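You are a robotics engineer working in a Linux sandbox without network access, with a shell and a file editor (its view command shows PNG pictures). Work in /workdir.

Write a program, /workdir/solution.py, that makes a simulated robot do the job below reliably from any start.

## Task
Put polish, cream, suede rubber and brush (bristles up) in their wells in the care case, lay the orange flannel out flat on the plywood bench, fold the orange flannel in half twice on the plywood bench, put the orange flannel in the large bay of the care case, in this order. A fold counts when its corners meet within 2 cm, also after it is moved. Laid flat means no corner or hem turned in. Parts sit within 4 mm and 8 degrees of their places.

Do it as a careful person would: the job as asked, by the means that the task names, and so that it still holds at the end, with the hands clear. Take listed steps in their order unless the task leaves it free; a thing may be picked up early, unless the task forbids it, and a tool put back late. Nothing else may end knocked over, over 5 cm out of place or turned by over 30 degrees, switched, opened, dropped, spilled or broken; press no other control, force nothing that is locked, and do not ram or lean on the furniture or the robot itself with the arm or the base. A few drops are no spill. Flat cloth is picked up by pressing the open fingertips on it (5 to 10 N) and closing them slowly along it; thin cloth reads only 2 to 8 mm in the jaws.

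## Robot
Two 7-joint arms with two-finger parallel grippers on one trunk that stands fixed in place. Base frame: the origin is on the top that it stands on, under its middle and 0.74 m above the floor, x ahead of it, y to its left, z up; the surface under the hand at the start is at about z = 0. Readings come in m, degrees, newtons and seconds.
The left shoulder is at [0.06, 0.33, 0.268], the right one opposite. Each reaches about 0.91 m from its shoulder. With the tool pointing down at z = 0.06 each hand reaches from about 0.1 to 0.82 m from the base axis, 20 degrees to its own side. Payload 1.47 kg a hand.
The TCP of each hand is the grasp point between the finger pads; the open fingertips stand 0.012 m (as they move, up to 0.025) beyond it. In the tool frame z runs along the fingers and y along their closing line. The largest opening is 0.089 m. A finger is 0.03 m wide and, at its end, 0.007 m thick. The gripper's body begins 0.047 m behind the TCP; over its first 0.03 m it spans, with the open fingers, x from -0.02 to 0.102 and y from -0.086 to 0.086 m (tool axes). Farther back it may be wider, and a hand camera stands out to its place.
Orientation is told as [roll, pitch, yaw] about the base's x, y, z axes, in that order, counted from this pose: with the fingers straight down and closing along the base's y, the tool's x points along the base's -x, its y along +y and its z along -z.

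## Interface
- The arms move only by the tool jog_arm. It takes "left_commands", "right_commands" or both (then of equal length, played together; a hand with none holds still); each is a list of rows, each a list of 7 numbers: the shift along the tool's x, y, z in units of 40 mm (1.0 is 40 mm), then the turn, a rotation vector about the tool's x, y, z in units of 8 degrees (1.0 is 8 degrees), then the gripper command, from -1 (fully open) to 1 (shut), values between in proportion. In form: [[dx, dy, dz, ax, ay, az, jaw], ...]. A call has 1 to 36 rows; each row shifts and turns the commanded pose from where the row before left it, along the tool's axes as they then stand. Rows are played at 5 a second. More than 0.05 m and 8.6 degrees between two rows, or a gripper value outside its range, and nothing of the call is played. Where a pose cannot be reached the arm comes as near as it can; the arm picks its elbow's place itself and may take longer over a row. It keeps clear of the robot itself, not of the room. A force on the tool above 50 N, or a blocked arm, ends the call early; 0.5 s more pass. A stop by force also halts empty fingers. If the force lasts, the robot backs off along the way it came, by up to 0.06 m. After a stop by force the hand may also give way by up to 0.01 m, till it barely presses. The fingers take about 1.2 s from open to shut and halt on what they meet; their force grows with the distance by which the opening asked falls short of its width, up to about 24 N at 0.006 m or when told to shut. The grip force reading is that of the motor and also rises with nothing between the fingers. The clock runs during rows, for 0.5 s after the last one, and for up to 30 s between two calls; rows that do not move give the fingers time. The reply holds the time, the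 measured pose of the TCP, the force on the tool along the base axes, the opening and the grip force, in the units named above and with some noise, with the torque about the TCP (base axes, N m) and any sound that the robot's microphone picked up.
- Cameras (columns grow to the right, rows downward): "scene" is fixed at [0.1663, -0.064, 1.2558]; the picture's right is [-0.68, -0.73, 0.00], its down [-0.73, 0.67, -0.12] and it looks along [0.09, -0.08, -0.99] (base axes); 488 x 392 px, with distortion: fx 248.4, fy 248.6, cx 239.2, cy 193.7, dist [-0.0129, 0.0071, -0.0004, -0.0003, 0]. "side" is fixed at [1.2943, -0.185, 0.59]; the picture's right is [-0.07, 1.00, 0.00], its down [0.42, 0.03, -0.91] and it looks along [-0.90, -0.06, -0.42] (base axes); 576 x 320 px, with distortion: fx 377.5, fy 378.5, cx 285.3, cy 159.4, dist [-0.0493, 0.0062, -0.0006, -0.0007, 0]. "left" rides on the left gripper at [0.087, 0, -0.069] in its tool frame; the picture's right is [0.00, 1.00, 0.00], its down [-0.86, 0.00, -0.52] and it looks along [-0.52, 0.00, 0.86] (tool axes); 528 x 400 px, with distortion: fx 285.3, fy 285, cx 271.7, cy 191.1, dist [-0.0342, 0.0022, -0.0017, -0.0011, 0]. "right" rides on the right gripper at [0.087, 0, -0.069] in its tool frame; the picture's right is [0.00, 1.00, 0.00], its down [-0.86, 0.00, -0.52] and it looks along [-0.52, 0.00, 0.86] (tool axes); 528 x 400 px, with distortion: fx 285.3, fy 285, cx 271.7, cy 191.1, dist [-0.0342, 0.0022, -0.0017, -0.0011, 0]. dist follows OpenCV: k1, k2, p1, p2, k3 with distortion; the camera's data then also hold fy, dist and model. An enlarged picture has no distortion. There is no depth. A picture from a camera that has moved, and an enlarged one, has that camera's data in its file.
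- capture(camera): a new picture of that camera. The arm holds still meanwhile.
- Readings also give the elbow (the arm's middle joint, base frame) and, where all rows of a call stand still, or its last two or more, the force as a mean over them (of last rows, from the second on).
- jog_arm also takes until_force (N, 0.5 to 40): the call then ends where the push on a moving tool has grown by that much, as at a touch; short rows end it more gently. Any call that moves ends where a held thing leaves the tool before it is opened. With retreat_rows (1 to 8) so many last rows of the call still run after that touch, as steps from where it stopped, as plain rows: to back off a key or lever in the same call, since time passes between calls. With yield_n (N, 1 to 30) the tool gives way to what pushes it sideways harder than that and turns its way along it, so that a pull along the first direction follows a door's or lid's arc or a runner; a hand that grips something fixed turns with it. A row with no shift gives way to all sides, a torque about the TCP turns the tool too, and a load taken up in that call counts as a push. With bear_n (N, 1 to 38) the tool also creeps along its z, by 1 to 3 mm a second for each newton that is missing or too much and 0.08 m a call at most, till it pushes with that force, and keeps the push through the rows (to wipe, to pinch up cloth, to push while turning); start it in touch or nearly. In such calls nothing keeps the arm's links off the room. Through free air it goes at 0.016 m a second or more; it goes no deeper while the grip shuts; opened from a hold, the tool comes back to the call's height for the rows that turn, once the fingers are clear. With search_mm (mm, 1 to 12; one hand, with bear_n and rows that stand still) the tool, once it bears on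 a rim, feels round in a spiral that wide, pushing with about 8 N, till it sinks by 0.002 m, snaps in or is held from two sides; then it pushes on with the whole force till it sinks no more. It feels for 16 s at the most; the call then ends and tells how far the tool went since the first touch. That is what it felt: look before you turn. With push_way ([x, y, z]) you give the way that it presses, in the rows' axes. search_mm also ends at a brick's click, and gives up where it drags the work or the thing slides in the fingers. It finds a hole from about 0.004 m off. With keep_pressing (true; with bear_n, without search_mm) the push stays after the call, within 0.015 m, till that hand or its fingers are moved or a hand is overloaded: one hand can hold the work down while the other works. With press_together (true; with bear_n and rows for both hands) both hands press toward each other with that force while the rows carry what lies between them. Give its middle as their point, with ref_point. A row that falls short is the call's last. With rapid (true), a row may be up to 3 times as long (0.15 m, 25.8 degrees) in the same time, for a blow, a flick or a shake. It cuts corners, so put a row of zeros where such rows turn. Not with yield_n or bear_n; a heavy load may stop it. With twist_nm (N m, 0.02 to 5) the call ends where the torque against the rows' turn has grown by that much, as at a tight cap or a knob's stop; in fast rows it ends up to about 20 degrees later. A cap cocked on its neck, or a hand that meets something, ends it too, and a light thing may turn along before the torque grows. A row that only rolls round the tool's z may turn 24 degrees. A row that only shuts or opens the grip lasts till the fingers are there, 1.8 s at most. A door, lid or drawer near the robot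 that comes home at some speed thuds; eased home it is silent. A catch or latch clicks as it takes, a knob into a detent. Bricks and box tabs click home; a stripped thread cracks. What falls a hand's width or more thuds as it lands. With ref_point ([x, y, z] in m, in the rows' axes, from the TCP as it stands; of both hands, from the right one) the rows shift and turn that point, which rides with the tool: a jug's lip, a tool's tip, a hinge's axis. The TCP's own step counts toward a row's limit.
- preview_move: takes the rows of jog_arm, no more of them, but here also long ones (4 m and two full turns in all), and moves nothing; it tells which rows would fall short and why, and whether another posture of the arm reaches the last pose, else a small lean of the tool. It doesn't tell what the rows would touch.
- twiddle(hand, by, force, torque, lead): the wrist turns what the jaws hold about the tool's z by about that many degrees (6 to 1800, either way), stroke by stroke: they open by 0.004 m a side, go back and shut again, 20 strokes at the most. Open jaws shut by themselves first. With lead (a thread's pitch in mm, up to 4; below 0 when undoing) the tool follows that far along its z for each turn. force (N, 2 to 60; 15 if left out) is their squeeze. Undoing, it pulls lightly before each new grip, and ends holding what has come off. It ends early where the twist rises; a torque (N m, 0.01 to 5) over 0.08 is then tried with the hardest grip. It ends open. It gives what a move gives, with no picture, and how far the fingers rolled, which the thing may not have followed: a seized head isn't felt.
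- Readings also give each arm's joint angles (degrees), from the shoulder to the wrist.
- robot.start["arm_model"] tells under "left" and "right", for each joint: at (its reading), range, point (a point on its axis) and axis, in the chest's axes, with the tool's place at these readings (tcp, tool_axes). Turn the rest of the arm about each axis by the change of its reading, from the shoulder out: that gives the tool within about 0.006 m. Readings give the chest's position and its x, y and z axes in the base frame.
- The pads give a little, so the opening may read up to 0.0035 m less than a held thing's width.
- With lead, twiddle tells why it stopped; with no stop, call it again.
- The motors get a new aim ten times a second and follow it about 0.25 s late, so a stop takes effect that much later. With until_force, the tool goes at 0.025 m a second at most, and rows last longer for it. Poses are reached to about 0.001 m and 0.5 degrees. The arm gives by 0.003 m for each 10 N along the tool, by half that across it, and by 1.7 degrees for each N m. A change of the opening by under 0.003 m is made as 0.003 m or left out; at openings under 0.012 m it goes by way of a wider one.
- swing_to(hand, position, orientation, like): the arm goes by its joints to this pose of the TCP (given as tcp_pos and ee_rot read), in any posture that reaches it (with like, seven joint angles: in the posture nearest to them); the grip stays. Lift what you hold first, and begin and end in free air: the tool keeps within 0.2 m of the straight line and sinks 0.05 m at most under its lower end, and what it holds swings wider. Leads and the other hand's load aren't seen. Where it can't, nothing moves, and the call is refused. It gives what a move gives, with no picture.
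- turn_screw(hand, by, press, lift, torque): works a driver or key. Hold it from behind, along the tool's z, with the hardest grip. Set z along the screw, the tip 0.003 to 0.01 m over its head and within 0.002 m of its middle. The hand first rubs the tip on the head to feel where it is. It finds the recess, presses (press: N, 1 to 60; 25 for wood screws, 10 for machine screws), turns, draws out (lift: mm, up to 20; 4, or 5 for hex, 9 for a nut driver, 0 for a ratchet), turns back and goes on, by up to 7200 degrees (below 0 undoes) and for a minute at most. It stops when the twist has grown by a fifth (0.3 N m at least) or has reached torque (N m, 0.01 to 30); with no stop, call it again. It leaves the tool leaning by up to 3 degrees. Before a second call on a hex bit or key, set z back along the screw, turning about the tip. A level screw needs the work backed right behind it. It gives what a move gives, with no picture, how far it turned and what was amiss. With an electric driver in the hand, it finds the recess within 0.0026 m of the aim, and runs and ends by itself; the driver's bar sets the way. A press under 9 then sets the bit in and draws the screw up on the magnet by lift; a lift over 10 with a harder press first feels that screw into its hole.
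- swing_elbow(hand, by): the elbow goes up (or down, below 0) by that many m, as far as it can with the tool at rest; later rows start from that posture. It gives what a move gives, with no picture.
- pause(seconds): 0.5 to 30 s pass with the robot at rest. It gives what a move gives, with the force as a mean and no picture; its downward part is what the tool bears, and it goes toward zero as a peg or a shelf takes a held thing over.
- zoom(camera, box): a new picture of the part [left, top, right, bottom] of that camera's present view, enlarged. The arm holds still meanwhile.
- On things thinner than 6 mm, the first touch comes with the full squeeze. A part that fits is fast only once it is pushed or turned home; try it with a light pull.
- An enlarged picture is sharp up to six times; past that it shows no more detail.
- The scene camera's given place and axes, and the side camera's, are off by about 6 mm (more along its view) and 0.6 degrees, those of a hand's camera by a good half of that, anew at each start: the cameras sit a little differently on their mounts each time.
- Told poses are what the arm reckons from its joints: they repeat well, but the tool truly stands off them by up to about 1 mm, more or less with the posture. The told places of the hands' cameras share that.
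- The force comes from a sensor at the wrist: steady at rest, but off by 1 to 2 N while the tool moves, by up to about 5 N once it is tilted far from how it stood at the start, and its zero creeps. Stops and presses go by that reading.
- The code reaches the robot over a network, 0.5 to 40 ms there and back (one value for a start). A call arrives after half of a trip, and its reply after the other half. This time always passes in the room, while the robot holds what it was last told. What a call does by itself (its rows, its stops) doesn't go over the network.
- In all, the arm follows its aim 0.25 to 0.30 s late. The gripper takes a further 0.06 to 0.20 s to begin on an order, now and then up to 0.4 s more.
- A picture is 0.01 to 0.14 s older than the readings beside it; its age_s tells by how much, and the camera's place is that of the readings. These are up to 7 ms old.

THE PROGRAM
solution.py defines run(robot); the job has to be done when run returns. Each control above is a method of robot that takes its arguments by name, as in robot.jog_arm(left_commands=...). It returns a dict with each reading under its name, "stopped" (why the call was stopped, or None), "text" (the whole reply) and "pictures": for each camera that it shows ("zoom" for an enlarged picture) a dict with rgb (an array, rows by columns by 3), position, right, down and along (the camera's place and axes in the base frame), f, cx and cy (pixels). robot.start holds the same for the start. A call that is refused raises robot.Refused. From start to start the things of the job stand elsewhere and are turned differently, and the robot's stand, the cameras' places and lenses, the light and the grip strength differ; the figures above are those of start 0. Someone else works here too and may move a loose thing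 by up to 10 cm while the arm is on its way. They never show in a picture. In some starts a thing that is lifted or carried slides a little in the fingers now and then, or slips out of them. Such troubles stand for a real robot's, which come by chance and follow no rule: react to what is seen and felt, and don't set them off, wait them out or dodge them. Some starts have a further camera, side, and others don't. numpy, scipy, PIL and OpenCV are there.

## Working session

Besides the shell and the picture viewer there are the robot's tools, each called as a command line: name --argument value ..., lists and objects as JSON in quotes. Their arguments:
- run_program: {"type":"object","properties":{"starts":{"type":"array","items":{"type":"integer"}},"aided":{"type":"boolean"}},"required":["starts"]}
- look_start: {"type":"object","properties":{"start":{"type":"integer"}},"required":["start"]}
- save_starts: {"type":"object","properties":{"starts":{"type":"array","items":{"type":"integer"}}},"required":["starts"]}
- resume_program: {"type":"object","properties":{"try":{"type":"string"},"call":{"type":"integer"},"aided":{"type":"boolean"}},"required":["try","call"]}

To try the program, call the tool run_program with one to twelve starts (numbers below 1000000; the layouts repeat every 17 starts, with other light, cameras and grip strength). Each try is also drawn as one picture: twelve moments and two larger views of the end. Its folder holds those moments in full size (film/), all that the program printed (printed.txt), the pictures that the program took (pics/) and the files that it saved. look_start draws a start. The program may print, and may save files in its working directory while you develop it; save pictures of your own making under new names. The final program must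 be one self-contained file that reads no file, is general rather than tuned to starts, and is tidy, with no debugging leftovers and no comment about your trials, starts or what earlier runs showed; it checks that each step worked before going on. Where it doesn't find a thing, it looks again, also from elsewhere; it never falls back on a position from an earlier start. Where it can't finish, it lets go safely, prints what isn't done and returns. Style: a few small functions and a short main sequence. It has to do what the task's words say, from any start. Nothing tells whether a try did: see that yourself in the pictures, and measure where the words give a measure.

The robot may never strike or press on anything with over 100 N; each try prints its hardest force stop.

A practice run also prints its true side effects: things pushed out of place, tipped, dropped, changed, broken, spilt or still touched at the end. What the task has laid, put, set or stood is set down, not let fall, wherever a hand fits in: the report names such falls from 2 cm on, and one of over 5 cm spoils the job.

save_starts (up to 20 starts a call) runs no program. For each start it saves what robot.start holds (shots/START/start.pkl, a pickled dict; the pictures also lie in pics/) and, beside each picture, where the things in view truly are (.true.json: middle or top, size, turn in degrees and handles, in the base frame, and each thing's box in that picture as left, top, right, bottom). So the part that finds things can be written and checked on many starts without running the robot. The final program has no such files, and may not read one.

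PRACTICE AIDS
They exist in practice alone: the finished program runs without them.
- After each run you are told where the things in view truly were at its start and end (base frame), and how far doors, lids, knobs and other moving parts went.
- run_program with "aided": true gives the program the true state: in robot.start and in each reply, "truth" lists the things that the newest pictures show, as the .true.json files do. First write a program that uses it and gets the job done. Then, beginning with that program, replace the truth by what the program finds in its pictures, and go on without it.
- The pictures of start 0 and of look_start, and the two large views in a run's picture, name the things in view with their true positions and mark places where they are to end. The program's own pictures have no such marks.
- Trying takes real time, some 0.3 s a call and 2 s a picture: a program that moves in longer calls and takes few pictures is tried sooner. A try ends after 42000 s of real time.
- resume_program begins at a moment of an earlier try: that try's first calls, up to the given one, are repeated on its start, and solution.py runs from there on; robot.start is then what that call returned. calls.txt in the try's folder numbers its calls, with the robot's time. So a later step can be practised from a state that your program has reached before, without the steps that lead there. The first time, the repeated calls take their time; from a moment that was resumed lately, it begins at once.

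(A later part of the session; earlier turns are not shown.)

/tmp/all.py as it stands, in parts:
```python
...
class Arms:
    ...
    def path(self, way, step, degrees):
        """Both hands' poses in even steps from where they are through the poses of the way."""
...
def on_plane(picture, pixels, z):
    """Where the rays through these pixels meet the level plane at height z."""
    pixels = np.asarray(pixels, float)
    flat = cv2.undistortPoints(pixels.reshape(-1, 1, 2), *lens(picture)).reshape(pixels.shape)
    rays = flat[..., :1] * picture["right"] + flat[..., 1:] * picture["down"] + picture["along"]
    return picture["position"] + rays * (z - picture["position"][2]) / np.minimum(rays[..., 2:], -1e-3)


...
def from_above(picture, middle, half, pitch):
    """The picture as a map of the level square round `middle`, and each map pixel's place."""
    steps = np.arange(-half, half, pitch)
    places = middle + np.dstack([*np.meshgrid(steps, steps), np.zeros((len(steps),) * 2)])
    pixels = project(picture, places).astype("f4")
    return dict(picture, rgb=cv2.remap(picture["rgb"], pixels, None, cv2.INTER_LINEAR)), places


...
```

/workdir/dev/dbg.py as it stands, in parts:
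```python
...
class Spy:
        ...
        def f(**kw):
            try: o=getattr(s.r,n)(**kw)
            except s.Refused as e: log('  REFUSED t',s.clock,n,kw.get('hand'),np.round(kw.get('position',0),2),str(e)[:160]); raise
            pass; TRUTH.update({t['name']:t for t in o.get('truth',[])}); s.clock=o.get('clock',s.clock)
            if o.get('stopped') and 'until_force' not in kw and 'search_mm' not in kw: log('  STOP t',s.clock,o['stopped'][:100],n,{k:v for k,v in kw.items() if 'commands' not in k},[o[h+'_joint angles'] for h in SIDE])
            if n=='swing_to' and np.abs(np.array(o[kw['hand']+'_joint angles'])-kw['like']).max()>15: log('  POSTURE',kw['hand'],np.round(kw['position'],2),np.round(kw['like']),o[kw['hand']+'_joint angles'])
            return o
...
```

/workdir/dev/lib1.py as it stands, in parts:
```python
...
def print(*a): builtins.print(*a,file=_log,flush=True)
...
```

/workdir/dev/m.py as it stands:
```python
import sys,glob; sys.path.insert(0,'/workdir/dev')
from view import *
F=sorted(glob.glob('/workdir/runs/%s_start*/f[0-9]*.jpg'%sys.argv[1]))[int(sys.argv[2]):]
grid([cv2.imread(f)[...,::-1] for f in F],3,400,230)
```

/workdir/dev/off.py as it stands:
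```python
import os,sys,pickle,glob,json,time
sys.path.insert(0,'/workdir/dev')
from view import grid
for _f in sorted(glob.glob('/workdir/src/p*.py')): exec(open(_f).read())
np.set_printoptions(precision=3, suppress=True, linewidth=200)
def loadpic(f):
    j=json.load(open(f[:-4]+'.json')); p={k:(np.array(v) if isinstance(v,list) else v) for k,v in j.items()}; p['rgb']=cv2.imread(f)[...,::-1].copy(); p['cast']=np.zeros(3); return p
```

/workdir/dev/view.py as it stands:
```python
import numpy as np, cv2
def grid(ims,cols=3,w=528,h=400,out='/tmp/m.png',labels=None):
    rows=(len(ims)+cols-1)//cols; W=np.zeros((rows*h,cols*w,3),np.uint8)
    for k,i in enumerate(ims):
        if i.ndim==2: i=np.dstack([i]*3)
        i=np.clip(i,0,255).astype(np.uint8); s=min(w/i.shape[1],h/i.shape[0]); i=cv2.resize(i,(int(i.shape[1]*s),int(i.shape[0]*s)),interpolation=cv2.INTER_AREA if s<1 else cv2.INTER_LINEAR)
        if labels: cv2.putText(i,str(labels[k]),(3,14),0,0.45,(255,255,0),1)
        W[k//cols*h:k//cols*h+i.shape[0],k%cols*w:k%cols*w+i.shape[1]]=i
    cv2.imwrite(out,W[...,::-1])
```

```bash
cd /workdir; cut -c1-150 runs/087_start85/log.txt; python dev/m.py 087 1
```

```text
#0 f t0 [300, 151] dent 11 r9 s50 [1] open 0.51 top-low [[-5, 3, 9], [-1, 1, 4]]
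   faces 0.0028 [ 0.2 -0.4  3.9]
#1 flip [[-144, 57, 8], [-13, 52, 136], [2, 47, 144], [-145, 57, 3]]
#2 flip [[-82, 56, 8], [-13, 53, 101], [-5, 47, 111], [-83, 56, 3]]
#3 flip [[-35, 54, 8], [-10, 53, 55], [-3, 47, 64], [-35, 53, 3]]
#4 flip [[-24, 54, 5], [-8, 53, 36], [4, 48, 42], [-22, 54, 3]]
#5 f t670 [153, 152] dent 5 r8 s26 [2] open 0.26 G 9 [[1, 0, 2], [-1, 2, 6], [-3, -2, 7], [3, 1, 1]]
put_in_bay
#6 f t692 [154, 151] dent 5 r4 s26 [2] open 0.25 G 8 [[-1, -1, 2], [2, -1, 6], [0, 3, 7], [-2, -2, 1]]
#7 f t711 [152, 152] dent 6 r3 s26 [2] open 0.26 G 10 [[-2, 0, -3], [3, -1, 2], [1, 3, 4], [-2, -2, -4]]
   faces 0.0049 [-0.9 -1.   8.6]
  POSTURE right [ 0.4  -0.02  0.19] [ 51.  -0.   0. 125. -24.  58. 104.] [29.0, 0.1, 21.8, 124.5, -23.7, 58.1, 103.9]
#8 f t769 [151, 147] dent 7 r4 s25 [2] open 0.27 G 13 [[1, -1, 21], [-1, 1, 24], [-4, 4, 26], [4, -4, 19]]
```

View /tmp/m.png

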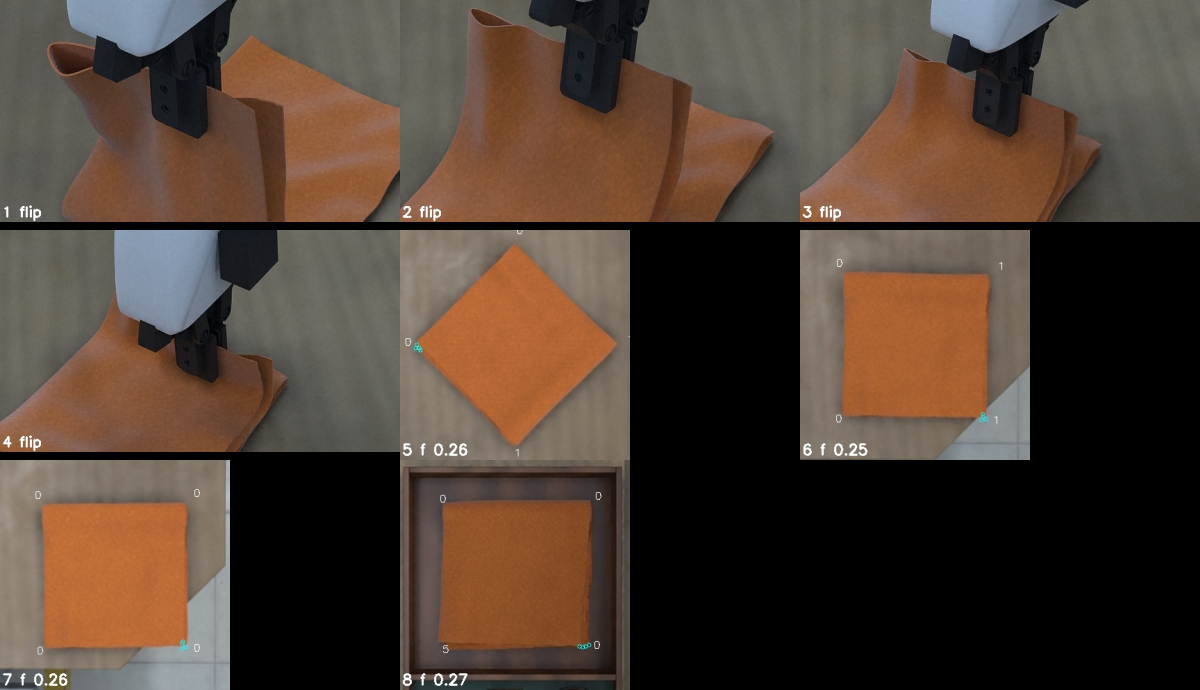

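```bash
cd /workdir; cat > dev/fin.sh <<'E'
#!/bin/bash
cd /workdir; cat src/p*.py > solution.py; awk 'length>120{print "LONG",NR}' solution.py
python - <<'P'
import ast,re
s=open('/workdir/solution.py').read(); t=ast.parse(s)
names={n.name for n in ast.walk(t) if isinstance(n,(ast.FunctionDef,ast.ClassDef))}|{x.id for n in t.body if isinstance(n,ast.Assign) for k in n.targets for x in ast.walk(k) if isinstance(x,ast.Name)}
print('unused',[n for n in names if len(re.findall(r'\b%s\b'%n,s))<2], len(s.splitlines()),'lines')
P
E
chmod +x dev/fin.sh; dev/fin.sh; cp -r src bak/src_088
```

```text
unused ['__init__', 'run'] 1560 lines
```

run_program --starts '[100,101,102,103,104,105,106,107,108,109,110,111]'

```text
start 100: the program ran to its end; ended at 795 s after 470 calls; force stops 0; side effects: none; picture: runs/088_start100/film.png
truly, at the start (base frame, m): red polish tin middle [0.222, -0.315, 0.025], turned 90.0 degrees; blue cream jar middle [0.176, 0.072, 0.021], turned 153.0 degrees; shoe brush middle [0.222, -0.195, 0.028], turned 90.0 degrees; grey suede rubber middle [0.158, -0.056, 0.021], turned -136.0 degrees; orange flannel middle [0.287, 0.219, 0.02], its own corners [[0.368, 0.234, 0.005], [0.283, 0.296, 0.002], [0.268, 0.214, 0.044], [0.347, 0.147, 0.004]], 22% lying open; plywood bench top [0.152, -0.21, 0.0], turned 90.0 degrees; large bay of the care case top [0.392, -0.232, 0.017], turned 90.0 degrees; wooden care case middle [0.392, -0.16, 0.027], turned 90.0 degrees; care kit board middle [0.337, -0.16, 0.006], turned 90.0 degrees
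truly, at the end (base frame, m): red polish tin middle [0.453, -0.093, 0.03], turned 110.0 degrees; blue cream jar middle [0.453, -0.026, 0.038], turned 159.0 degrees; shoe brush middle [0.386, -0.061, 0.033], turned 90.0 degrees; grey suede rubber middle [0.324, -0.061, 0.029], turned -90.0 degrees; orange flannel middle [0.397, -0.233, 0.022], its own corners [[0.462, -0.161, 0.02], [0.469, -0.172, 0.021], [0.47, -0.167, 0.018], [0.46, -0.174, 0.033]], 26% lying open; plywood bench top [0.152, -0.21, 0.0], turned 90.0 degrees; large bay of the care case top [0.393, -0.233, 0.017], turned 90.0 degrees; near heel margin middle [0.166, 0.673, 0.186], turned to 77.1 degrees (shut 0.0, open 80.0)
truly, parts that move: near heel margin turns from 0 (shut) to 80 (open) degrees: 77.1 at the start, 77.1 to 77.1 on the way, 77.1 at the end

start 101: the program ran to its end; ended at 667 s after 416 calls; force stops 0; side effects: none; picture: runs/088_start101/film.png
truly, at the start (base frame, m): red polish tin middle [0.272, -0.315, 0.025], turned 90.0 degrees; blue cream jar middle [0.192, -0.046, 0.021], turned 63.0 degrees; shoe brush middle [0.214, -0.169, 0.028], turned 13.0 degrees; grey suede rubber middle [0.33, 0.073, 0.012], turned 91.0 degrees; orange flannel middle [0.306, 0.239, 0.021], its own corners [[0.382, 0.26, 0.001], [0.273, 0.29, 0.002], [0.244, 0.266, 0.025], [0.394, 0.145, 0.003]], 23% lying open; plywood bench top [0.202, -0.21, 0.0], turned 90.0 degrees; large bay of the care case top [0.442, -0.232, 0.017], turned 90.0 degrees; wooden care case middle [0.442, -0.16, 0.027], turned 90.0 degrees; care kit board middle [0.387, -0.16, 0.006], turned 90.0 degrees
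truly, at the end (base frame, m): red polish tin middle [0.503, -0.092, 0.03], turned 91.0 degrees; blue cream jar middle [0.503, -0.027, 0.038], turned 65.0 degrees; shoe brush middle [0.434, -0.061, 0.033], turned 90.0 degrees; grey suede rubber middle [0.372, -0.061, 0.029], turned 90.0 degrees; orange flannel middle [0.444, -0.23, 0.023], its own corners [[0.509, -0.159, 0.018], [0.512, -0.174, 0.026], [0.51, -0.165, 0.022], [0.509, -0.166, 0.02]], 25% lying open; plywood bench top [0.202, -0.21, 0.0], turned 90.0 degrees; large bay of the care case top [0.442, -0.233, 0.017], turned 90.0 degrees; near heel margin middle [0.216, 0.673, 0.186], turned to 77.1 degrees (shut 0.0, open 80.0); near waist margin middle [0.22, 0.726, 0.186], turned to 75.9 degrees (shut 0.0, open 80.0); near ball margin middle [0.226, 0.779, 0.187], turned to 77.9 degrees (shut 0.0, open 80.0)
truly, parts that move: near heel margin turns from 0 (shut) to 80 (open) degrees: 77.1 at the start, 77.1 to 77.1 on the way, 77.1 at the end; near waist margin turns from 0 (shut) to 80 (open) degrees: 75.9 at the start, 75.9 to 75.9 on the way, 75.9 at the end; near ball margin turns from 0 (shut) to 80 (open) degrees: 77.9 at the start, 77.9 to 77.9 on the way, 77.9 at the end

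start 102: the program ran to its end; ended at 159 s after 120 calls; force stops 0; side effects: none; picture: runs/088_start102/film.png
truly, at the start (base frame, m): red polish tin middle [0.272, -0.315, 0.025], turned 90.0 degrees; blue cream jar middle [0.285, 0.074, 0.02], turned -176.0 degrees; shoe brush middle [0.247, -0.17, 0.028], turned 169.0 degrees; grey suede rubber middle [0.292, -0.058, 0.024], turned -130.0 degrees; orange flannel middle [0.347, 0.228, 0.019], its own corners [[0.432, 0.246, 0.001], [0.34, 0.307, 0.001], [0.243, 0.209, 0.011], [0.421, 0.149, 0.005]], 28% lying open; plywood bench top [0.202, -0.21, 0.0], turned 90.0 degrees; large bay of the care case top [0.442, -0.233, 0.017], turned 90.0 degrees; wooden care case middle [0.442, -0.16, 0.027], turned 90.0 degrees; care kit board middle [0.387, -0.16, 0.006], turned 90.0 degrees
truly, at the end (base frame, m): red polish tin middle [0.206, -0.33, 0.021], turned 90.0 degrees; blue cream jar middle [0.285, 0.074, 0.02], turned -176.0 degrees; shoe brush middle [0.247, -0.17, 0.028], turned 169.0 degrees; grey suede rubber middle [0.292, -0.058, 0.024], turned -130.0 degrees; orange flannel middle [0.347, 0.228, 0.019], its own corners [[0.432, 0.246, 0.001], [0.34, 0.307, 0.001], [0.243, 0.209, 0.011], [0.421, 0.149, 0.005]], 28% lying open; plywood bench top [0.202, -0.21, 0.0], turned 90.0 degrees; large bay of the care case top [0.442, -0.233, 0.017], turned 90.0 degrees; near heel margin middle [0.216, 0.673, 0.186], turned to 77.1 degrees (shut 0.0, open 80.0); near waist margin middle [0.22, 0.726, 0.186], turned to 75.9 degrees (shut 0.0, open 80.0); far heel margin middle [0.158, 0.673, 0.186], turned to 74.5 degrees (shut 0.0, open 80.0); near ball margin middle [0.226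, 0.779, 0.187], turned to 77.9 degrees (shut 0.0, open 80.0); far waist margin middle [0.154, 0.726, 0.186], turned to 74.1 degrees (shut 0.0, open 80.0); far ball margin middle [0.15, 0.779, 0.186], turned to 76.6 degrees (shut 0.0, open 80.0)
truly, parts that move: near heel margin turns from 0 (shut) to 80 (open) degrees: 77.1 at the start, 77.1 to 77.1 on the way, 77.1 at the end; near waist margin turns from 0 (shut) to 80 (open) degrees: 75.9 at the start, 75.9 to 75.9 on the way, 75.9 at the end; far heel margin turns from 0 (shut) to 80 (open) degrees: 74.5 at the start, 74.5 to 74.5 on the way, 74.5 at the end; near ball margin turns from 0 (shut) to 80 (open) degrees: 77.9 at the start, 77.9 to 77.9 on the way, 77.9 at the end; far waist margin turns from 0 (shut) to 80 (open) degrees: 74.1 at the start, 74.1 to 74.1 on the way, 74.1 at the end; far ball margin turns from 0 (shut) to 80 (open) degrees: 76.6 at the start, 76.6 to 76.6 on the way, 76.6 at the end
Not finished: no hand has room to move the polish. The later steps are not done either.

start 103: the program ran to its end; ended at 1650 s after 906 calls; force stops 0; side effects: none; picture: runs/088_start103/film.png
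truly, at the start (base frame, m): red polish tin middle [0.222, -0.365, 0.025], turned 90.0 degrees; blue cream jar middle [0.134, -0.107, 0.021], turned 119.0 degrees; shoe brush middle [0.153, -0.213, 0.026], turned 161.0 degrees; grey suede rubber middle [0.153, 0.005, 0.012], turned 36.0 degrees; orange flannel middle [0.257, 0.154, 0.018], its own corners [[0.348, 0.184, 0.013], [0.241, 0.222, 0.001], [0.165, 0.089, 0.001], [0.339, 0.09, 0.002]], 26% lying open; plywood bench top [0.152, -0.26, 0.0], turned 90.0 degrees; large bay of the care case top [0.392, -0.282, 0.017], turned 90.0 degrees; wooden care case middle [0.392, -0.21, 0.027], turned 90.0 degrees; care kit board middle [0.337, -0.21, 0.006], turned 90.0 degrees
truly, at the end (base frame, m): red polish tin middle [0.452, -0.141, 0.03], turned 111.0 degrees; blue cream jar middle [0.452, -0.076, 0.038], turned 115.0 degrees; shoe brush middle [0.385, -0.109, 0.033], turned -90.0 degrees; grey suede rubber middle [0.323, -0.11, 0.029], turned 90.0 degrees; orange flannel middle [0.396, -0.278, 0.023], its own corners [[0.457, -0.209, 0.027], [0.459, -0.217, 0.03], [0.471, -0.213, 0.026], [0.47, -0.218, 0.028]], 26% lying open; plywood bench top [0.152, -0.26, 0.0], turned 90.0 degrees; large bay of the care case top [0.393, -0.282, 0.017], turned 90.0 degrees; near heel margin middle [0.166, 0.623, 0.186], turned to 77.1 degrees (shut 0.0, open 80.0); near waist margin middle [0.17, 0.676, 0.186], turned to 75.9 degrees (shut 0.0, open 80.0); far heel margin middle [0.108, 0.623, 0.186], turned to 74.5 degrees (shut 0.0, open 80.0); near ball margin middle [0.176, 0.729, 0.187], turned to 77.9 degrees (shut 0.0, open 80.0); far waist margin middle [0.104, 0.676, 0.186], turned to 74.1 degrees (shut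 0.0, open 80.0); far ball margin middle [0.1, 0.729, 0.186], turned to 76.6 degrees (shut 0.0, open 80.0)
truly, parts that move: near heel margin turns from 0 (shut) to 80 (open) degrees: 77.1 at the start, 77.1 to 77.1 on the way, 77.1 at the end; near waist margin turns from 0 (shut) to 80 (open) degrees: 75.9 at the start, 75.9 to 75.9 on the way, 75.9 at the end; far heel margin turns from 0 (shut) to 80 (open) degrees: 74.5 at the start, 74.5 to 74.5 on the way, 74.5 at the end; near ball margin turns from 0 (shut) to 80 (open) degrees: 77.9 at the start, 77.9 to 77.9 on the way, 77.9 at the end; far waist margin turns from 0 (shut) to 80 (open) degrees: 74.1 at the start, 74.1 to 74.1 on the way, 74.1 at the end; far ball margin turns from 0 (shut) to 80 (open) degrees: 76.6 at the start, 76.6 to 76.6 on the way, 76.6 at the end

start 104: the program ran to its end; ended at 370 s after 285 calls; force stops 0; side effects: none; picture: runs/088_start104/film.png
truly, at the start (base frame, m): red polish tin middle [0.222, -0.315, 0.025], turned 90.0 degrees; blue cream jar middle [0.214, 0.078, 0.021], turned -174.0 degrees; shoe brush middle [0.222, -0.195, 0.028], turned 90.0 degrees; grey suede rubber middle [0.129, -0.071, 0.012], turned 142.0 degrees; orange flannel middle [0.283, 0.155, 0.016], its own corners [[0.351, 0.185, 0.001], [0.253, 0.227, 0.002], [0.185, 0.129, 0.01], [0.363, 0.089, 0.006]], 30% lying open; plywood bench top [0.152, -0.21, 0.0], turned 90.0 degrees; large bay of the care case top [0.392, -0.233, 0.017], turned 90.0 degrees; wooden care case middle [0.392, -0.16, 0.027], turned 90.0 degrees; care kit board middle [0.337, -0.16, 0.006], turned 90.0 degrees
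truly, at the end (base frame, m): red polish tin middle [0.373, -0.234, 0.03], turned 94.0 degrees; blue cream jar middle [0.242, 0.103, 0.021], turned -180.0 degrees; shoe brush middle [0.222, -0.195, 0.028], turned 90.0 degrees; grey suede rubber middle [0.129, -0.071, 0.012], turned 142.0 degrees; orange flannel middle [0.306, 0.188, 0.014], its own corners [[0.368, 0.203, 0.001], [0.277, 0.265, 0.002], [0.211, 0.156, 0.011], [0.374, 0.107, 0.003]], 28% lying open; plywood bench top [0.152, -0.21, 0.0], turned 90.0 degrees; large bay of the care case top [0.392, -0.233, 0.017], turned 90.0 degrees; near heel margin middle [0.166, 0.673, 0.186], turned to 77.1 degrees (shut 0.0, open 80.0); near waist margin middle [0.17, 0.726, 0.186], turned to 75.9 degrees (shut 0.0, open 80.0); far heel margin middle [0.108, 0.673, 0.186], turned to 74.5 degrees (shut 0.0, open 80.0); near ball margin middle [0.176, 0.779, 0.187], turned to 77.9 degrees (shut 0.0, open 80.0); far waist margin middle [0.104, 0.726, 0.186], turned to 74.1 degrees (shut 0.0, open 80.0); far ball margin middle [0.1, 0.779, 0.186], turned to 76.6 degrees (shut 0.0, open 80.0)
truly, parts that move: near heel margin turns from 0 (shut) to 80 (open) degrees: 77.1 at the start, 77.1 to 77.1 on the way, 77.1 at the end; near waist margin turns from 0 (shut) to 80 (open) degrees: 75.9 at the start, 75.9 to 75.9 on the way, 75.9 at the end; far heel margin turns from 0 (shut) to 80 (open) degrees: 74.5 at the start, 74.5 to 74.5 on the way, 74.5 at the end; near ball margin turns from 0 (shut) to 80 (open) degrees: 77.9 at the start, 77.9 to 77.9 on the way, 77.9 at the end; far waist margin turns from 0 (shut) to 80 (open) degrees: 74.1 at the start, 74.1 to 74.1 on the way, 74.1 at the end; far ball margin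 turns from 0 (shut) to 80 (open) degrees: 76.6 at the start, 76.6 to 76.6 on the way, 76.6 at the end
Not finished: the polish was not found. The later steps are not done either.

start 105: the program ran to its end; ended at 765 s after 452 calls; force stops 0; side effects: none; picture: runs/088_start105/film.png
truly, at the start (base frame, m): red polish tin middle [0.222, -0.315, 0.025], turned 90.0 degrees; blue cream jar middle [0.247, 0.051, 0.021], turned 90.0 degrees; shoe brush middle [0.222, -0.195, 0.028], turned 90.0 degrees; grey suede rubber middle [0.209, -0.022, 0.024], turned -93.0 degrees; orange flannel middle [0.318, 0.18, 0.018], its own corners [[0.406, 0.188, 0.001], [0.308, 0.244, 0.002], [0.21, 0.181, 0.002], [0.386, 0.085, 0.002]], 28% lying open; plywood bench top [0.152, -0.21, 0.0], turned 90.0 degrees; large bay of the care case top [0.392, -0.232, 0.017], turned 90.0 degrees; wooden care case middle [0.392, -0.16, 0.027], turned 90.0 degrees; care kit board middle [0.337, -0.16, 0.006], turned 90.0 degrees
truly, at the end (base frame, m): red polish tin middle [0.453, -0.092, 0.03], turned 105.0 degrees; blue cream jar middle [0.453, -0.027, 0.038], turned 95.0 degrees; shoe brush middle [0.385, -0.06, 0.033], turned 90.0 degrees; grey suede rubber middle [0.322, -0.06, 0.029], turned -90.0 degrees; orange flannel middle [0.396, -0.229, 0.021], its own corners [[0.461, -0.164, 0.027], [0.466, -0.162, 0.018], [0.464, -0.163, 0.023], [0.46, -0.161, 0.026]], 26% lying open; plywood bench top [0.152, -0.21, 0.0], turned 90.0 degrees; large bay of the care case top [0.392, -0.233, 0.017], turned 90.0 degrees

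start 106: the program ran to its end; ended at 787 s after 452 calls; force stops 0; side effects: none; picture: runs/088_start106/film.png
truly, at the start (base frame, m): red polish tin middle [0.222, -0.315, 0.025], turned 90.0 degrees; blue cream jar middle [0.148, 0.053, 0.021], turned -117.0 degrees; shoe brush middle [0.222, -0.195, 0.028], turned 90.0 degrees; grey suede rubber middle [0.155, -0.044, 0.021], turned 163.0 degrees; orange flannel middle [0.32, 0.152, 0.016], its own corners [[0.392, 0.196, 0.001], [0.285, 0.228, 0.002], [0.223, 0.127, 0.023], [0.443, 0.113, 0.003]], 33% lying open; plywood bench top [0.152, -0.21, 0.0], turned 90.0 degrees; large bay of the care case top [0.392, -0.232, 0.017], turned 90.0 degrees; wooden care case middle [0.392, -0.16, 0.027], turned 90.0 degrees; care kit board middle [0.337, -0.16, 0.006], turned 90.0 degrees
truly, at the end (base frame, m): red polish tin middle [0.453, -0.093, 0.03], turned 101.0 degrees; blue cream jar middle [0.453, -0.026, 0.038], turned -109.0 degrees; shoe brush middle [0.385, -0.06, 0.033], turned 90.0 degrees; grey suede rubber middle [0.322, -0.06, 0.029], turned -90.0 degrees; orange flannel middle [0.398, -0.23, 0.021], its own corners [[0.466, -0.161, 0.021], [0.461, -0.162, 0.022], [0.461, -0.164, 0.025], [0.469, -0.158, 0.019]], 27% lying open; plywood bench top [0.152, -0.21, 0.0], turned 90.0 degrees; large bay of the care case top [0.392, -0.232, 0.017], turned 90.0 degrees; near heel margin middle [0.166, 0.673, 0.186], turned to 77.1 degrees (shut 0.0, open 80.0); near waist margin middle [0.17, 0.726, 0.186], turned to 75.9 degrees (shut 0.0, open 80.0); far heel margin middle [0.108, 0.673, 0.186], turned to 74.5 degrees (shut 0.0, open 80.0); near ball margin middle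 [0.176, 0.779, 0.187], turned to 77.9 degrees (shut 0.0, open 80.0); far waist margin middle [0.104, 0.726, 0.186], turned to 74.1 degrees (shut 0.0, open 80.0); far ball margin middle [0.1, 0.779, 0.186], turned to 76.6 degrees (shut 0.0, open 80.0)
truly, parts that move: near heel margin turns from 0 (shut) to 80 (open) degrees: 77.1 at the start, 77.1 to 77.1 on the way, 77.1 at the end; near waist margin turns from 0 (shut) to 80 (open) degrees: 75.9 at the start, 75.9 to 75.9 on the way, 75.9 at the end; far heel margin turns from 0 (shut) to 80 (open) degrees: 74.5 at the start, 74.5 to 74.5 on the way, 74.5 at the end; near ball margin turns from 0 (shut) to 80 (open) degrees: 77.9 at the start, 77.9 to 77.9 on the way, 77.9 at the end; far waist margin turns from 0 (shut) to 80 (open) degrees: 74.1 at the start, 74.1 to 74.1 on the way, 74.1 at the end; far ball margin turns from 0 (shut) to 80 (open) degrees: 76.6 at the start, 76.6 to 76.6 on the way, 76.6 at the end

start 107: the program ran to its end; ended at 815 s after 479 calls; force stops 0; side effects: none; picture: runs/088_start107/film.png
truly, at the start (base frame, m): red polish tin middle [0.222, -0.315, 0.025], turned 90.0 degrees; blue cream jar middle [0.188, -0.003, 0.033], turned -89.0 degrees; shoe brush middle [0.222, -0.195, 0.028], turned 90.0 degrees; grey suede rubber middle [0.152, -0.08, 0.02], turned -146.0 degrees; orange flannel middle [0.249, 0.14, 0.021], its own corners [[0.339, 0.163, 0.001], [0.253, 0.209, 0.002], [0.144, 0.153, 0.001], [0.285, 0.056, 0.004]], 27% lying open; plywood bench top [0.152, -0.21, 0.0], turned 90.0 degrees; large bay of the care case top [0.392, -0.232, 0.017], turned 90.0 degrees; wooden care case middle [0.392, -0.16, 0.027], turned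 90.0 degrees; care kit board middle [0.337, -0.16, 0.006], turned 90.0 degrees
truly, at the end (base frame, m): red polish tin middle [0.453, -0.092, 0.03], turned 106.0 degrees; blue cream jar middle [0.451, -0.025, 0.038], turned -90.0 degrees; shoe brush middle [0.385, -0.061, 0.033], turned 90.0 degrees; grey suede rubber middle [0.322, -0.061, 0.029], turned -90.0 degrees; orange flannel middle [0.396, -0.233, 0.022], its own corners [[0.463, -0.164, 0.023], [0.471, -0.174, 0.022], [0.468, -0.166, 0.018], [0.46, -0.177, 0.038]], 26% lying open; plywood bench top [0.152, -0.21, 0.0], turned 90.0 degrees; large bay of the care case top [0.392, -0.233, 0.017], turned 90.0 degrees; far heel margin middle [0.108, 0.673, 0.186], turned to 74.5 degrees (shut 0.0, open 80.0)
truly, parts that move: far heel margin turns from 0 (shut) to 80 (open) degrees: 74.5 at the start, 74.5 to 74.5 on the way, 74.5 at the end

start 108: the program ran to its end; ended at 826 s after 478 calls; force stops 0; side effects: none; picture: runs/088_start108/film.png
truly, at the start (base frame, m): red polish tin middle [0.222, -0.315, 0.025], turned 90.0 degrees; blue cream jar middle [0.138, 0.018, 0.021], turned 156.0 degrees; shoe brush middle [0.222, -0.195, 0.028], turned 90.0 degrees; grey suede rubber middle [0.138, -0.055, 0.016], turned -90.0 degrees; orange flannel middle [0.274, 0.186, 0.016], its own corners [[0.365, 0.192, 0.001], [0.273, 0.252, 0.002], [0.18, 0.205, 0.01], [0.352, 0.089, 0.003]], 30% lying open; plywood bench top [0.152, -0.21, 0.0], turned 90.0 degrees; large bay of the care case top [0.392, -0.232, 0.017], turned 90.0 degrees; wooden care case middle [0.392, -0.16, 0.027], turned 90.0 degrees; care kit board middle [0.337, -0.16, 0.006], turned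 90.0 degrees
truly, at the end (base frame, m): red polish tin middle [0.452, -0.093, 0.03], turned 103.0 degrees; blue cream jar middle [0.452, -0.027, 0.038], turned 169.0 degrees; shoe brush middle [0.385, -0.059, 0.033], turned 90.0 degrees; grey suede rubber middle [0.322, -0.06, 0.029], turned -90.0 degrees; orange flannel middle [0.396, -0.229, 0.021], its own corners [[0.462, -0.16, 0.02], [0.459, -0.16, 0.024], [0.459, -0.162, 0.025], [0.464, -0.16, 0.018]], 26% lying open; plywood bench top [0.152, -0.21, 0.0], turned 90.0 degrees; large bay of the care case top [0.392, -0.233, 0.017], turned 90.0 degrees

start 109: the program ran to its end; ended at 815 s after 499 calls; force stops 0; side effects: none; picture: runs/088_start109/film.png
truly, at the start (base frame, m): red polish tin middle [0.272, -0.365, 0.025], turned 90.0 degrees; blue cream jar middle [0.171, -0.126, 0.02], turned -86.0 degrees; shoe brush middle [0.272, -0.245, 0.028], turned 90.0 degrees; grey suede rubber middle [0.237, 0.026, 0.012], turned 2.0 degrees; orange flannel middle [0.413, 0.148, 0.016], its own corners [[0.505, 0.155, 0.012], [0.412, 0.21, 0.001], [0.284, 0.132, 0.005], [0.447, 0.062, 0.001]], 31% lying open; plywood bench top [0.202, -0.26, 0.0], turned 90.0 degrees; large bay of the care case top [0.442, -0.282, 0.017], turned 90.0 degrees; wooden care case middle [0.442, -0.21, 0.027], turned 90.0 degrees; care kit board middle [0.387, -0.21, 0.006], turned 90.0 degrees
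truly, at the end (base frame, m): red polish tin middle [0.504, -0.143, 0.03], turned 96.0 degrees; blue cream jar middle [0.507, -0.078, 0.038], turned -59.0 degrees; shoe brush middle [0.437, -0.11, 0.033], turned 90.0 degrees; grey suede rubber middle [0.375, -0.11, 0.029], turned 90.0 degrees; orange flannel middle [0.453, -0.288, 0.021], its own corners [[0.516, -0.217, 0.025], [0.511, -0.214, 0.028], [0.513, -0.215, 0.029], [0.519, -0.218, 0.018]], 26% lying open; plywood bench top [0.202, -0.26, 0.0], turned 90.0 degrees; large bay of the care case top [0.445, -0.283, 0.017], turned 90.0 degrees; near heel margin middle [0.216, 0.623, 0.186], turned to 77.1 degrees (shut 0.0, open 80.0); near waist margin middle [0.22, 0.676, 0.186], turned to 75.9 degrees (shut 0.0, open 80.0); far heel margin middle [0.158, 0.623, 0.186], turned to 74.5 degrees (shut 0.0, open 80.0); near ball margin middle [0.226, 0.729, 0.187], turned to 77.9 degrees (shut 0.0, open 80.0); far waist margin middle [0.154, 0.676, 0.186], turned to 74.1 degrees (shut 0.0, open 80.0); far ball margin middle [0.15, 0.729, 0.186], turned to 76.6 degrees (shut 0.0, open 80.0)
truly, parts that move: near heel margin turns from 0 (shut) to 80 (open) degrees: 77.1 at the start, 77.1 to 77.1 on the way, 77.1 at the end; near waist margin turns from 0 (shut) to 80 (open) degrees: 75.9 at the start, 75.9 to 75.9 on the way, 75.9 at the end; far heel margin turns from 0 (shut) to 80 (open) degrees: 74.5 at the start, 74.5 to 74.5 on the way, 74.5 at the end; near ball margin turns from 0 (shut) to 80 (open) degrees: 77.9 at the start, 77.9 to 77.9 on the way, 77.9 at the end; far waist margin turns from 0 (shut) to 80 (open) degrees: 74.1 at the start, 74.1 to 74.1 on the way, 74.1 at the end; far ball margin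 turns from 0 (shut) to 80 (open) degrees: 76.6 at the start, 76.6 to 76.6 on the way, 76.6 at the end

start 110: the program ran to its end; ended at 1618 s after 822 calls; force stops 0; side effects: none; picture: runs/088_start110/film.png
truly, at the start (base frame, m): red polish tin middle [0.222, -0.315, 0.025], turned 90.0 degrees; blue cream jar middle [0.194, -0.041, 0.033], turned 144.0 degrees; shoe brush middle [0.222, -0.195, 0.028], turned 90.0 degrees; grey suede rubber middle [0.158, -0.124, 0.021], turned -170.0 degrees; orange flannel middle [0.305, 0.166, 0.017], its own corners [[0.391, 0.169, 0.007], [0.304, 0.236, 0.002], [0.202, 0.164, 0.006], [0.347, 0.075, 0.005]], 29% lying open; plywood bench top [0.152, -0.21, 0.0], turned 90.0 degrees; large bay of the care case top [0.392, -0.232, 0.017], turned 90.0 degrees; wooden care case middle [0.392, -0.16, 0.027], turned 90.0 degrees; care kit board middle [0.337, -0.16, 0.006], turned 90.0 degrees
truly, at the end (base frame, m): red polish tin middle [0.455, -0.092, 0.03], turned 112.0 degrees; blue cream jar middle [0.454, -0.025, 0.038], turned 137.0 degrees; shoe brush middle [0.385, -0.06, 0.033], turned 91.0 degrees; grey suede rubber middle [0.323, -0.059, 0.029], turned -90.0 degrees; orange flannel middle [0.399, -0.229, 0.021], its own corners [[0.466, -0.161, 0.022], [0.462, -0.166, 0.024], [0.471, -0.158, 0.018], [0.472, -0.161, 0.019]], 26% lying open; plywood bench top [0.152, -0.21, 0.0], turned 90.0 degrees; large bay of the care case top [0.394, -0.231, 0.017], turned 90.0 degrees; near heel margin middle [0.166, 0.673, 0.186], turned to 77.1 degrees (shut 0.0, open 80.0); near waist margin middle [0.17, 0.726, 0.186], turned to 75.9 degrees (shut 0.0, open 80.0); far heel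 margin middle [0.108, 0.673, 0.186], turned to 74.5 degrees (shut 0.0, open 80.0); near ball margin middle [0.176, 0.779, 0.187], turned to 77.9 degrees (shut 0.0, open 80.0); far waist margin middle [0.104, 0.726, 0.186], turned to 74.1 degrees (shut 0.0, open 80.0); far ball margin middle [0.1, 0.779, 0.186], turned to 76.6 degrees (shut 0.0, open 80.0)
truly, parts that move: near heel margin turns from 0 (shut) to 80 (open) degrees: 77.1 at the start, 77.1 to 77.1 on the way, 77.1 at the end; near waist margin turns from 0 (shut) to 80 (open) degrees: 75.9 at the start, 75.9 to 75.9 on the way, 75.9 at the end; far heel margin turns from 0 (shut) to 80 (open) degrees: 74.5 at the start, 74.5 to 74.5 on the way, 74.5 at the end; near ball margin turns from 0 (shut) to 80 (open) degrees: 77.9 at the start, 77.9 to 77.9 on the way, 77.9 at the end; far waist margin turns from 0 (shut) to 80 (open) degrees: 74.1 at the start, 74.1 to 74.1 on the way, 74.1 at the end; far ball margin turns from 0 (shut) to 80 (open) degrees: 76.6 at the start, 76.6 to 76.6 on the way, 76.6 at the end

start 111: the program ran to its end; ended at 1052 s after 582 calls; force stops 0; side effects: none; picture: runs/088_start111/film.png
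truly, at the start (base frame, m): red polish tin middle [0.222, -0.315, 0.025], turned 90.0 degrees; blue cream jar middle [0.204, 0.063, 0.021], turned -48.0 degrees; shoe brush middle [0.222, -0.195, 0.028], turned 90.0 degrees; grey suede rubber middle [0.292, 0.062, 0.012], turned -39.0 degrees; orange flannel middle [0.336, 0.217, 0.018], its own corners [[0.413, 0.255, 0.001], [0.307, 0.289, 0.002], [0.235, 0.183, 0.003], [0.436, 0.149, 0.004]], 30% lying open; plywood bench top [0.152, -0.21, 0.0], turned 90.0 degrees; large bay of the care case top [0.392, -0.232, 0.017], turned 90.0 degrees; wooden care case middle [0.392, -0.16, 0.027], turned 90.0 degrees; care kit board middle [0.337, -0.16, 0.006], turned 90.0 degrees
truly, at the end (base frame, m): red polish tin middle [0.453, -0.093, 0.03], turned 110.0 degrees; blue cream jar middle [0.452, -0.026, 0.038], turned -47.0 degrees; shoe brush middle [0.384, -0.059, 0.033], turned 90.0 degrees; grey suede rubber middle [0.322, -0.061, 0.029], turned -90.0 degrees; orange flannel middle [0.395, -0.229, 0.021], its own corners [[0.462, -0.172, 0.029], [0.462, -0.17, 0.027], [0.468, -0.161, 0.021], [0.467, -0.159, 0.018]], 27% lying open; plywood bench top [0.152, -0.21, 0.0], turned 90.0 degrees; large bay of the care case top [0.392, -0.233, 0.017], turned 90.0 degrees
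```

```bash
cd /workdir; cat > dev/last.py <<'E'
"""last.py cols w h RUN_startN:i,j ... : the program's own pictures by index (negative from the end)"""
import sys,glob; sys.path.insert(0,'/workdir/dev')
from view import *
F=[];L=[]
for a in sys.argv[4:]:
    run,nums=a.split(':'); P=sorted(glob.glob('/workdir/runs/%s/pics/*.png'%run),key=lambda f:int(f.split('/')[-1].split('_')[0]))
    for n in nums.split(','): F.append(P[int(n)]); L.append(run[9:]+' '+F[-1].split('/')[-1][:-4])
grid([cv2.imread(f)[...,::-1] for f in F],*map(int,sys.argv[1:4]),labels=L)
E
cat > /tmp/a.py <<'E'
exec(open('/workdir/dev/off.py').read())
I=[];L=[]
for k in (-3,-1):
  for s in (107,100,101,103,111):
    P=sorted(glob.glob('/workdir/runs/088_start%d/pics/*.png'%s),key=lambda f:int(f.split('/')[-1].split('_')[0])); p=loadpic(P[k])
    m=on_plane(p,np.array(p['rgb'].shape[1::-1])/2,0.002 if k==-3 else 0.02); I.append(from_above(p,m,0.105,0.0008)[0]['rgb']); L.append(s)
grid(I,5,262,262,labels=L)
E
python /tmp/a.py; sed -n '95,122p' runs/088_start102/calls.txt | tr '\n' ';'; ls runs/088_start102/pics/*.png | tail -9 | xargs -n1 basename | tr '\n' ' '; ls runs/088_start104/pics/*.png | xargs -n1 basename | tr '\n' ' '
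```

```text
95 117.9 s jog_arm;96 121.2 s jog_arm;97 123.0 s jog_arm;98 124.8 s jog_arm;99 126.0 s jog_arm;100 127.2 s jog_arm;101 129.8 s swing_to;102 133.1 s swing_to;103 133.1 s preview_move;104 133.8 s jog_arm;105 133.8 s zoom;106 134.6 s jog_arm;107 141.1 s swing_to;108 141.1 s preview_move;109 141.9 s jog_arm;110 141.9 s zoom;111 142.6 s jog_arm;112 146.6 s swing_to;113 149.9 s swing_to;114 149.9 s preview_move;115 152.0 s jog_arm;116 152.0 s zoom;117 153.0 s jog_arm;118 155.1 s swing_to;119 155.1 s zoom;120 159.4 s swing_to;095_zoom.png 097_zoom.png 100_zoom.png 102_zoom.png 108_left.png 126_zoom.png 132_zoom.png 139_zoom.png 142_zoom.png 000_left.png 000_right.png 000_scene.png 000_side.png 003_left.png 006_zoom.png 008_zoom.png 012_zoom.png 015_zoom.png 019_zoom.png 023_zoom.png 026_zoom.png 030_left.png 036_zoom.png 042_zoom.png 049_zoom.png 053_left.png 057_zoom.png 063_zoom.png 065_zoom.png 068_right.png 072_zoom.png 079_zoom.png 083_zoom.png 085_left.png 090_zoom.png 093_zoom.png 096_zoom.png 098_zoom.png 100_zoom.png 117_zoom.png 120_zoom.png 123_zoom.png 125_zoom.png 131_left.png 149_zoom.png 154_zoom.png 158_right.png 163_left.png 168_zoom.png 172_zoom.png 174_zoom.png 179_zoom.png 182_right.png 186_left.png 188_left.png 192_zoom.png 197_zoom.png 199_zoom.png 203_zoom.png 206_zoom.png 210_zoom.png 213_zoom.png 215_zoom.png 217_zoom.png 220_right.png 222_zoom.png 224_zoom.png 226_zoom.png 228_zoom.png 230_zoom.png 232_zoom.png 234_right.png 239_zoom.png 242_zoom.png 244_zoom.png 246_zoom.png 249_zoom.png 254_zoom.png 257_zoom.png 262_zoom.png 267_zoom.png 271_right.png 275_zoom.png 278_zoom.png 280_zoom.png 282_zoom.png 285_zoom.png 290_zoom.png 293_zoom.png 298_zoom.png 303_zoom.png 306_right.png 310_left.png 313_right.png 315_right.png 317_right.png 321_left.png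 
```

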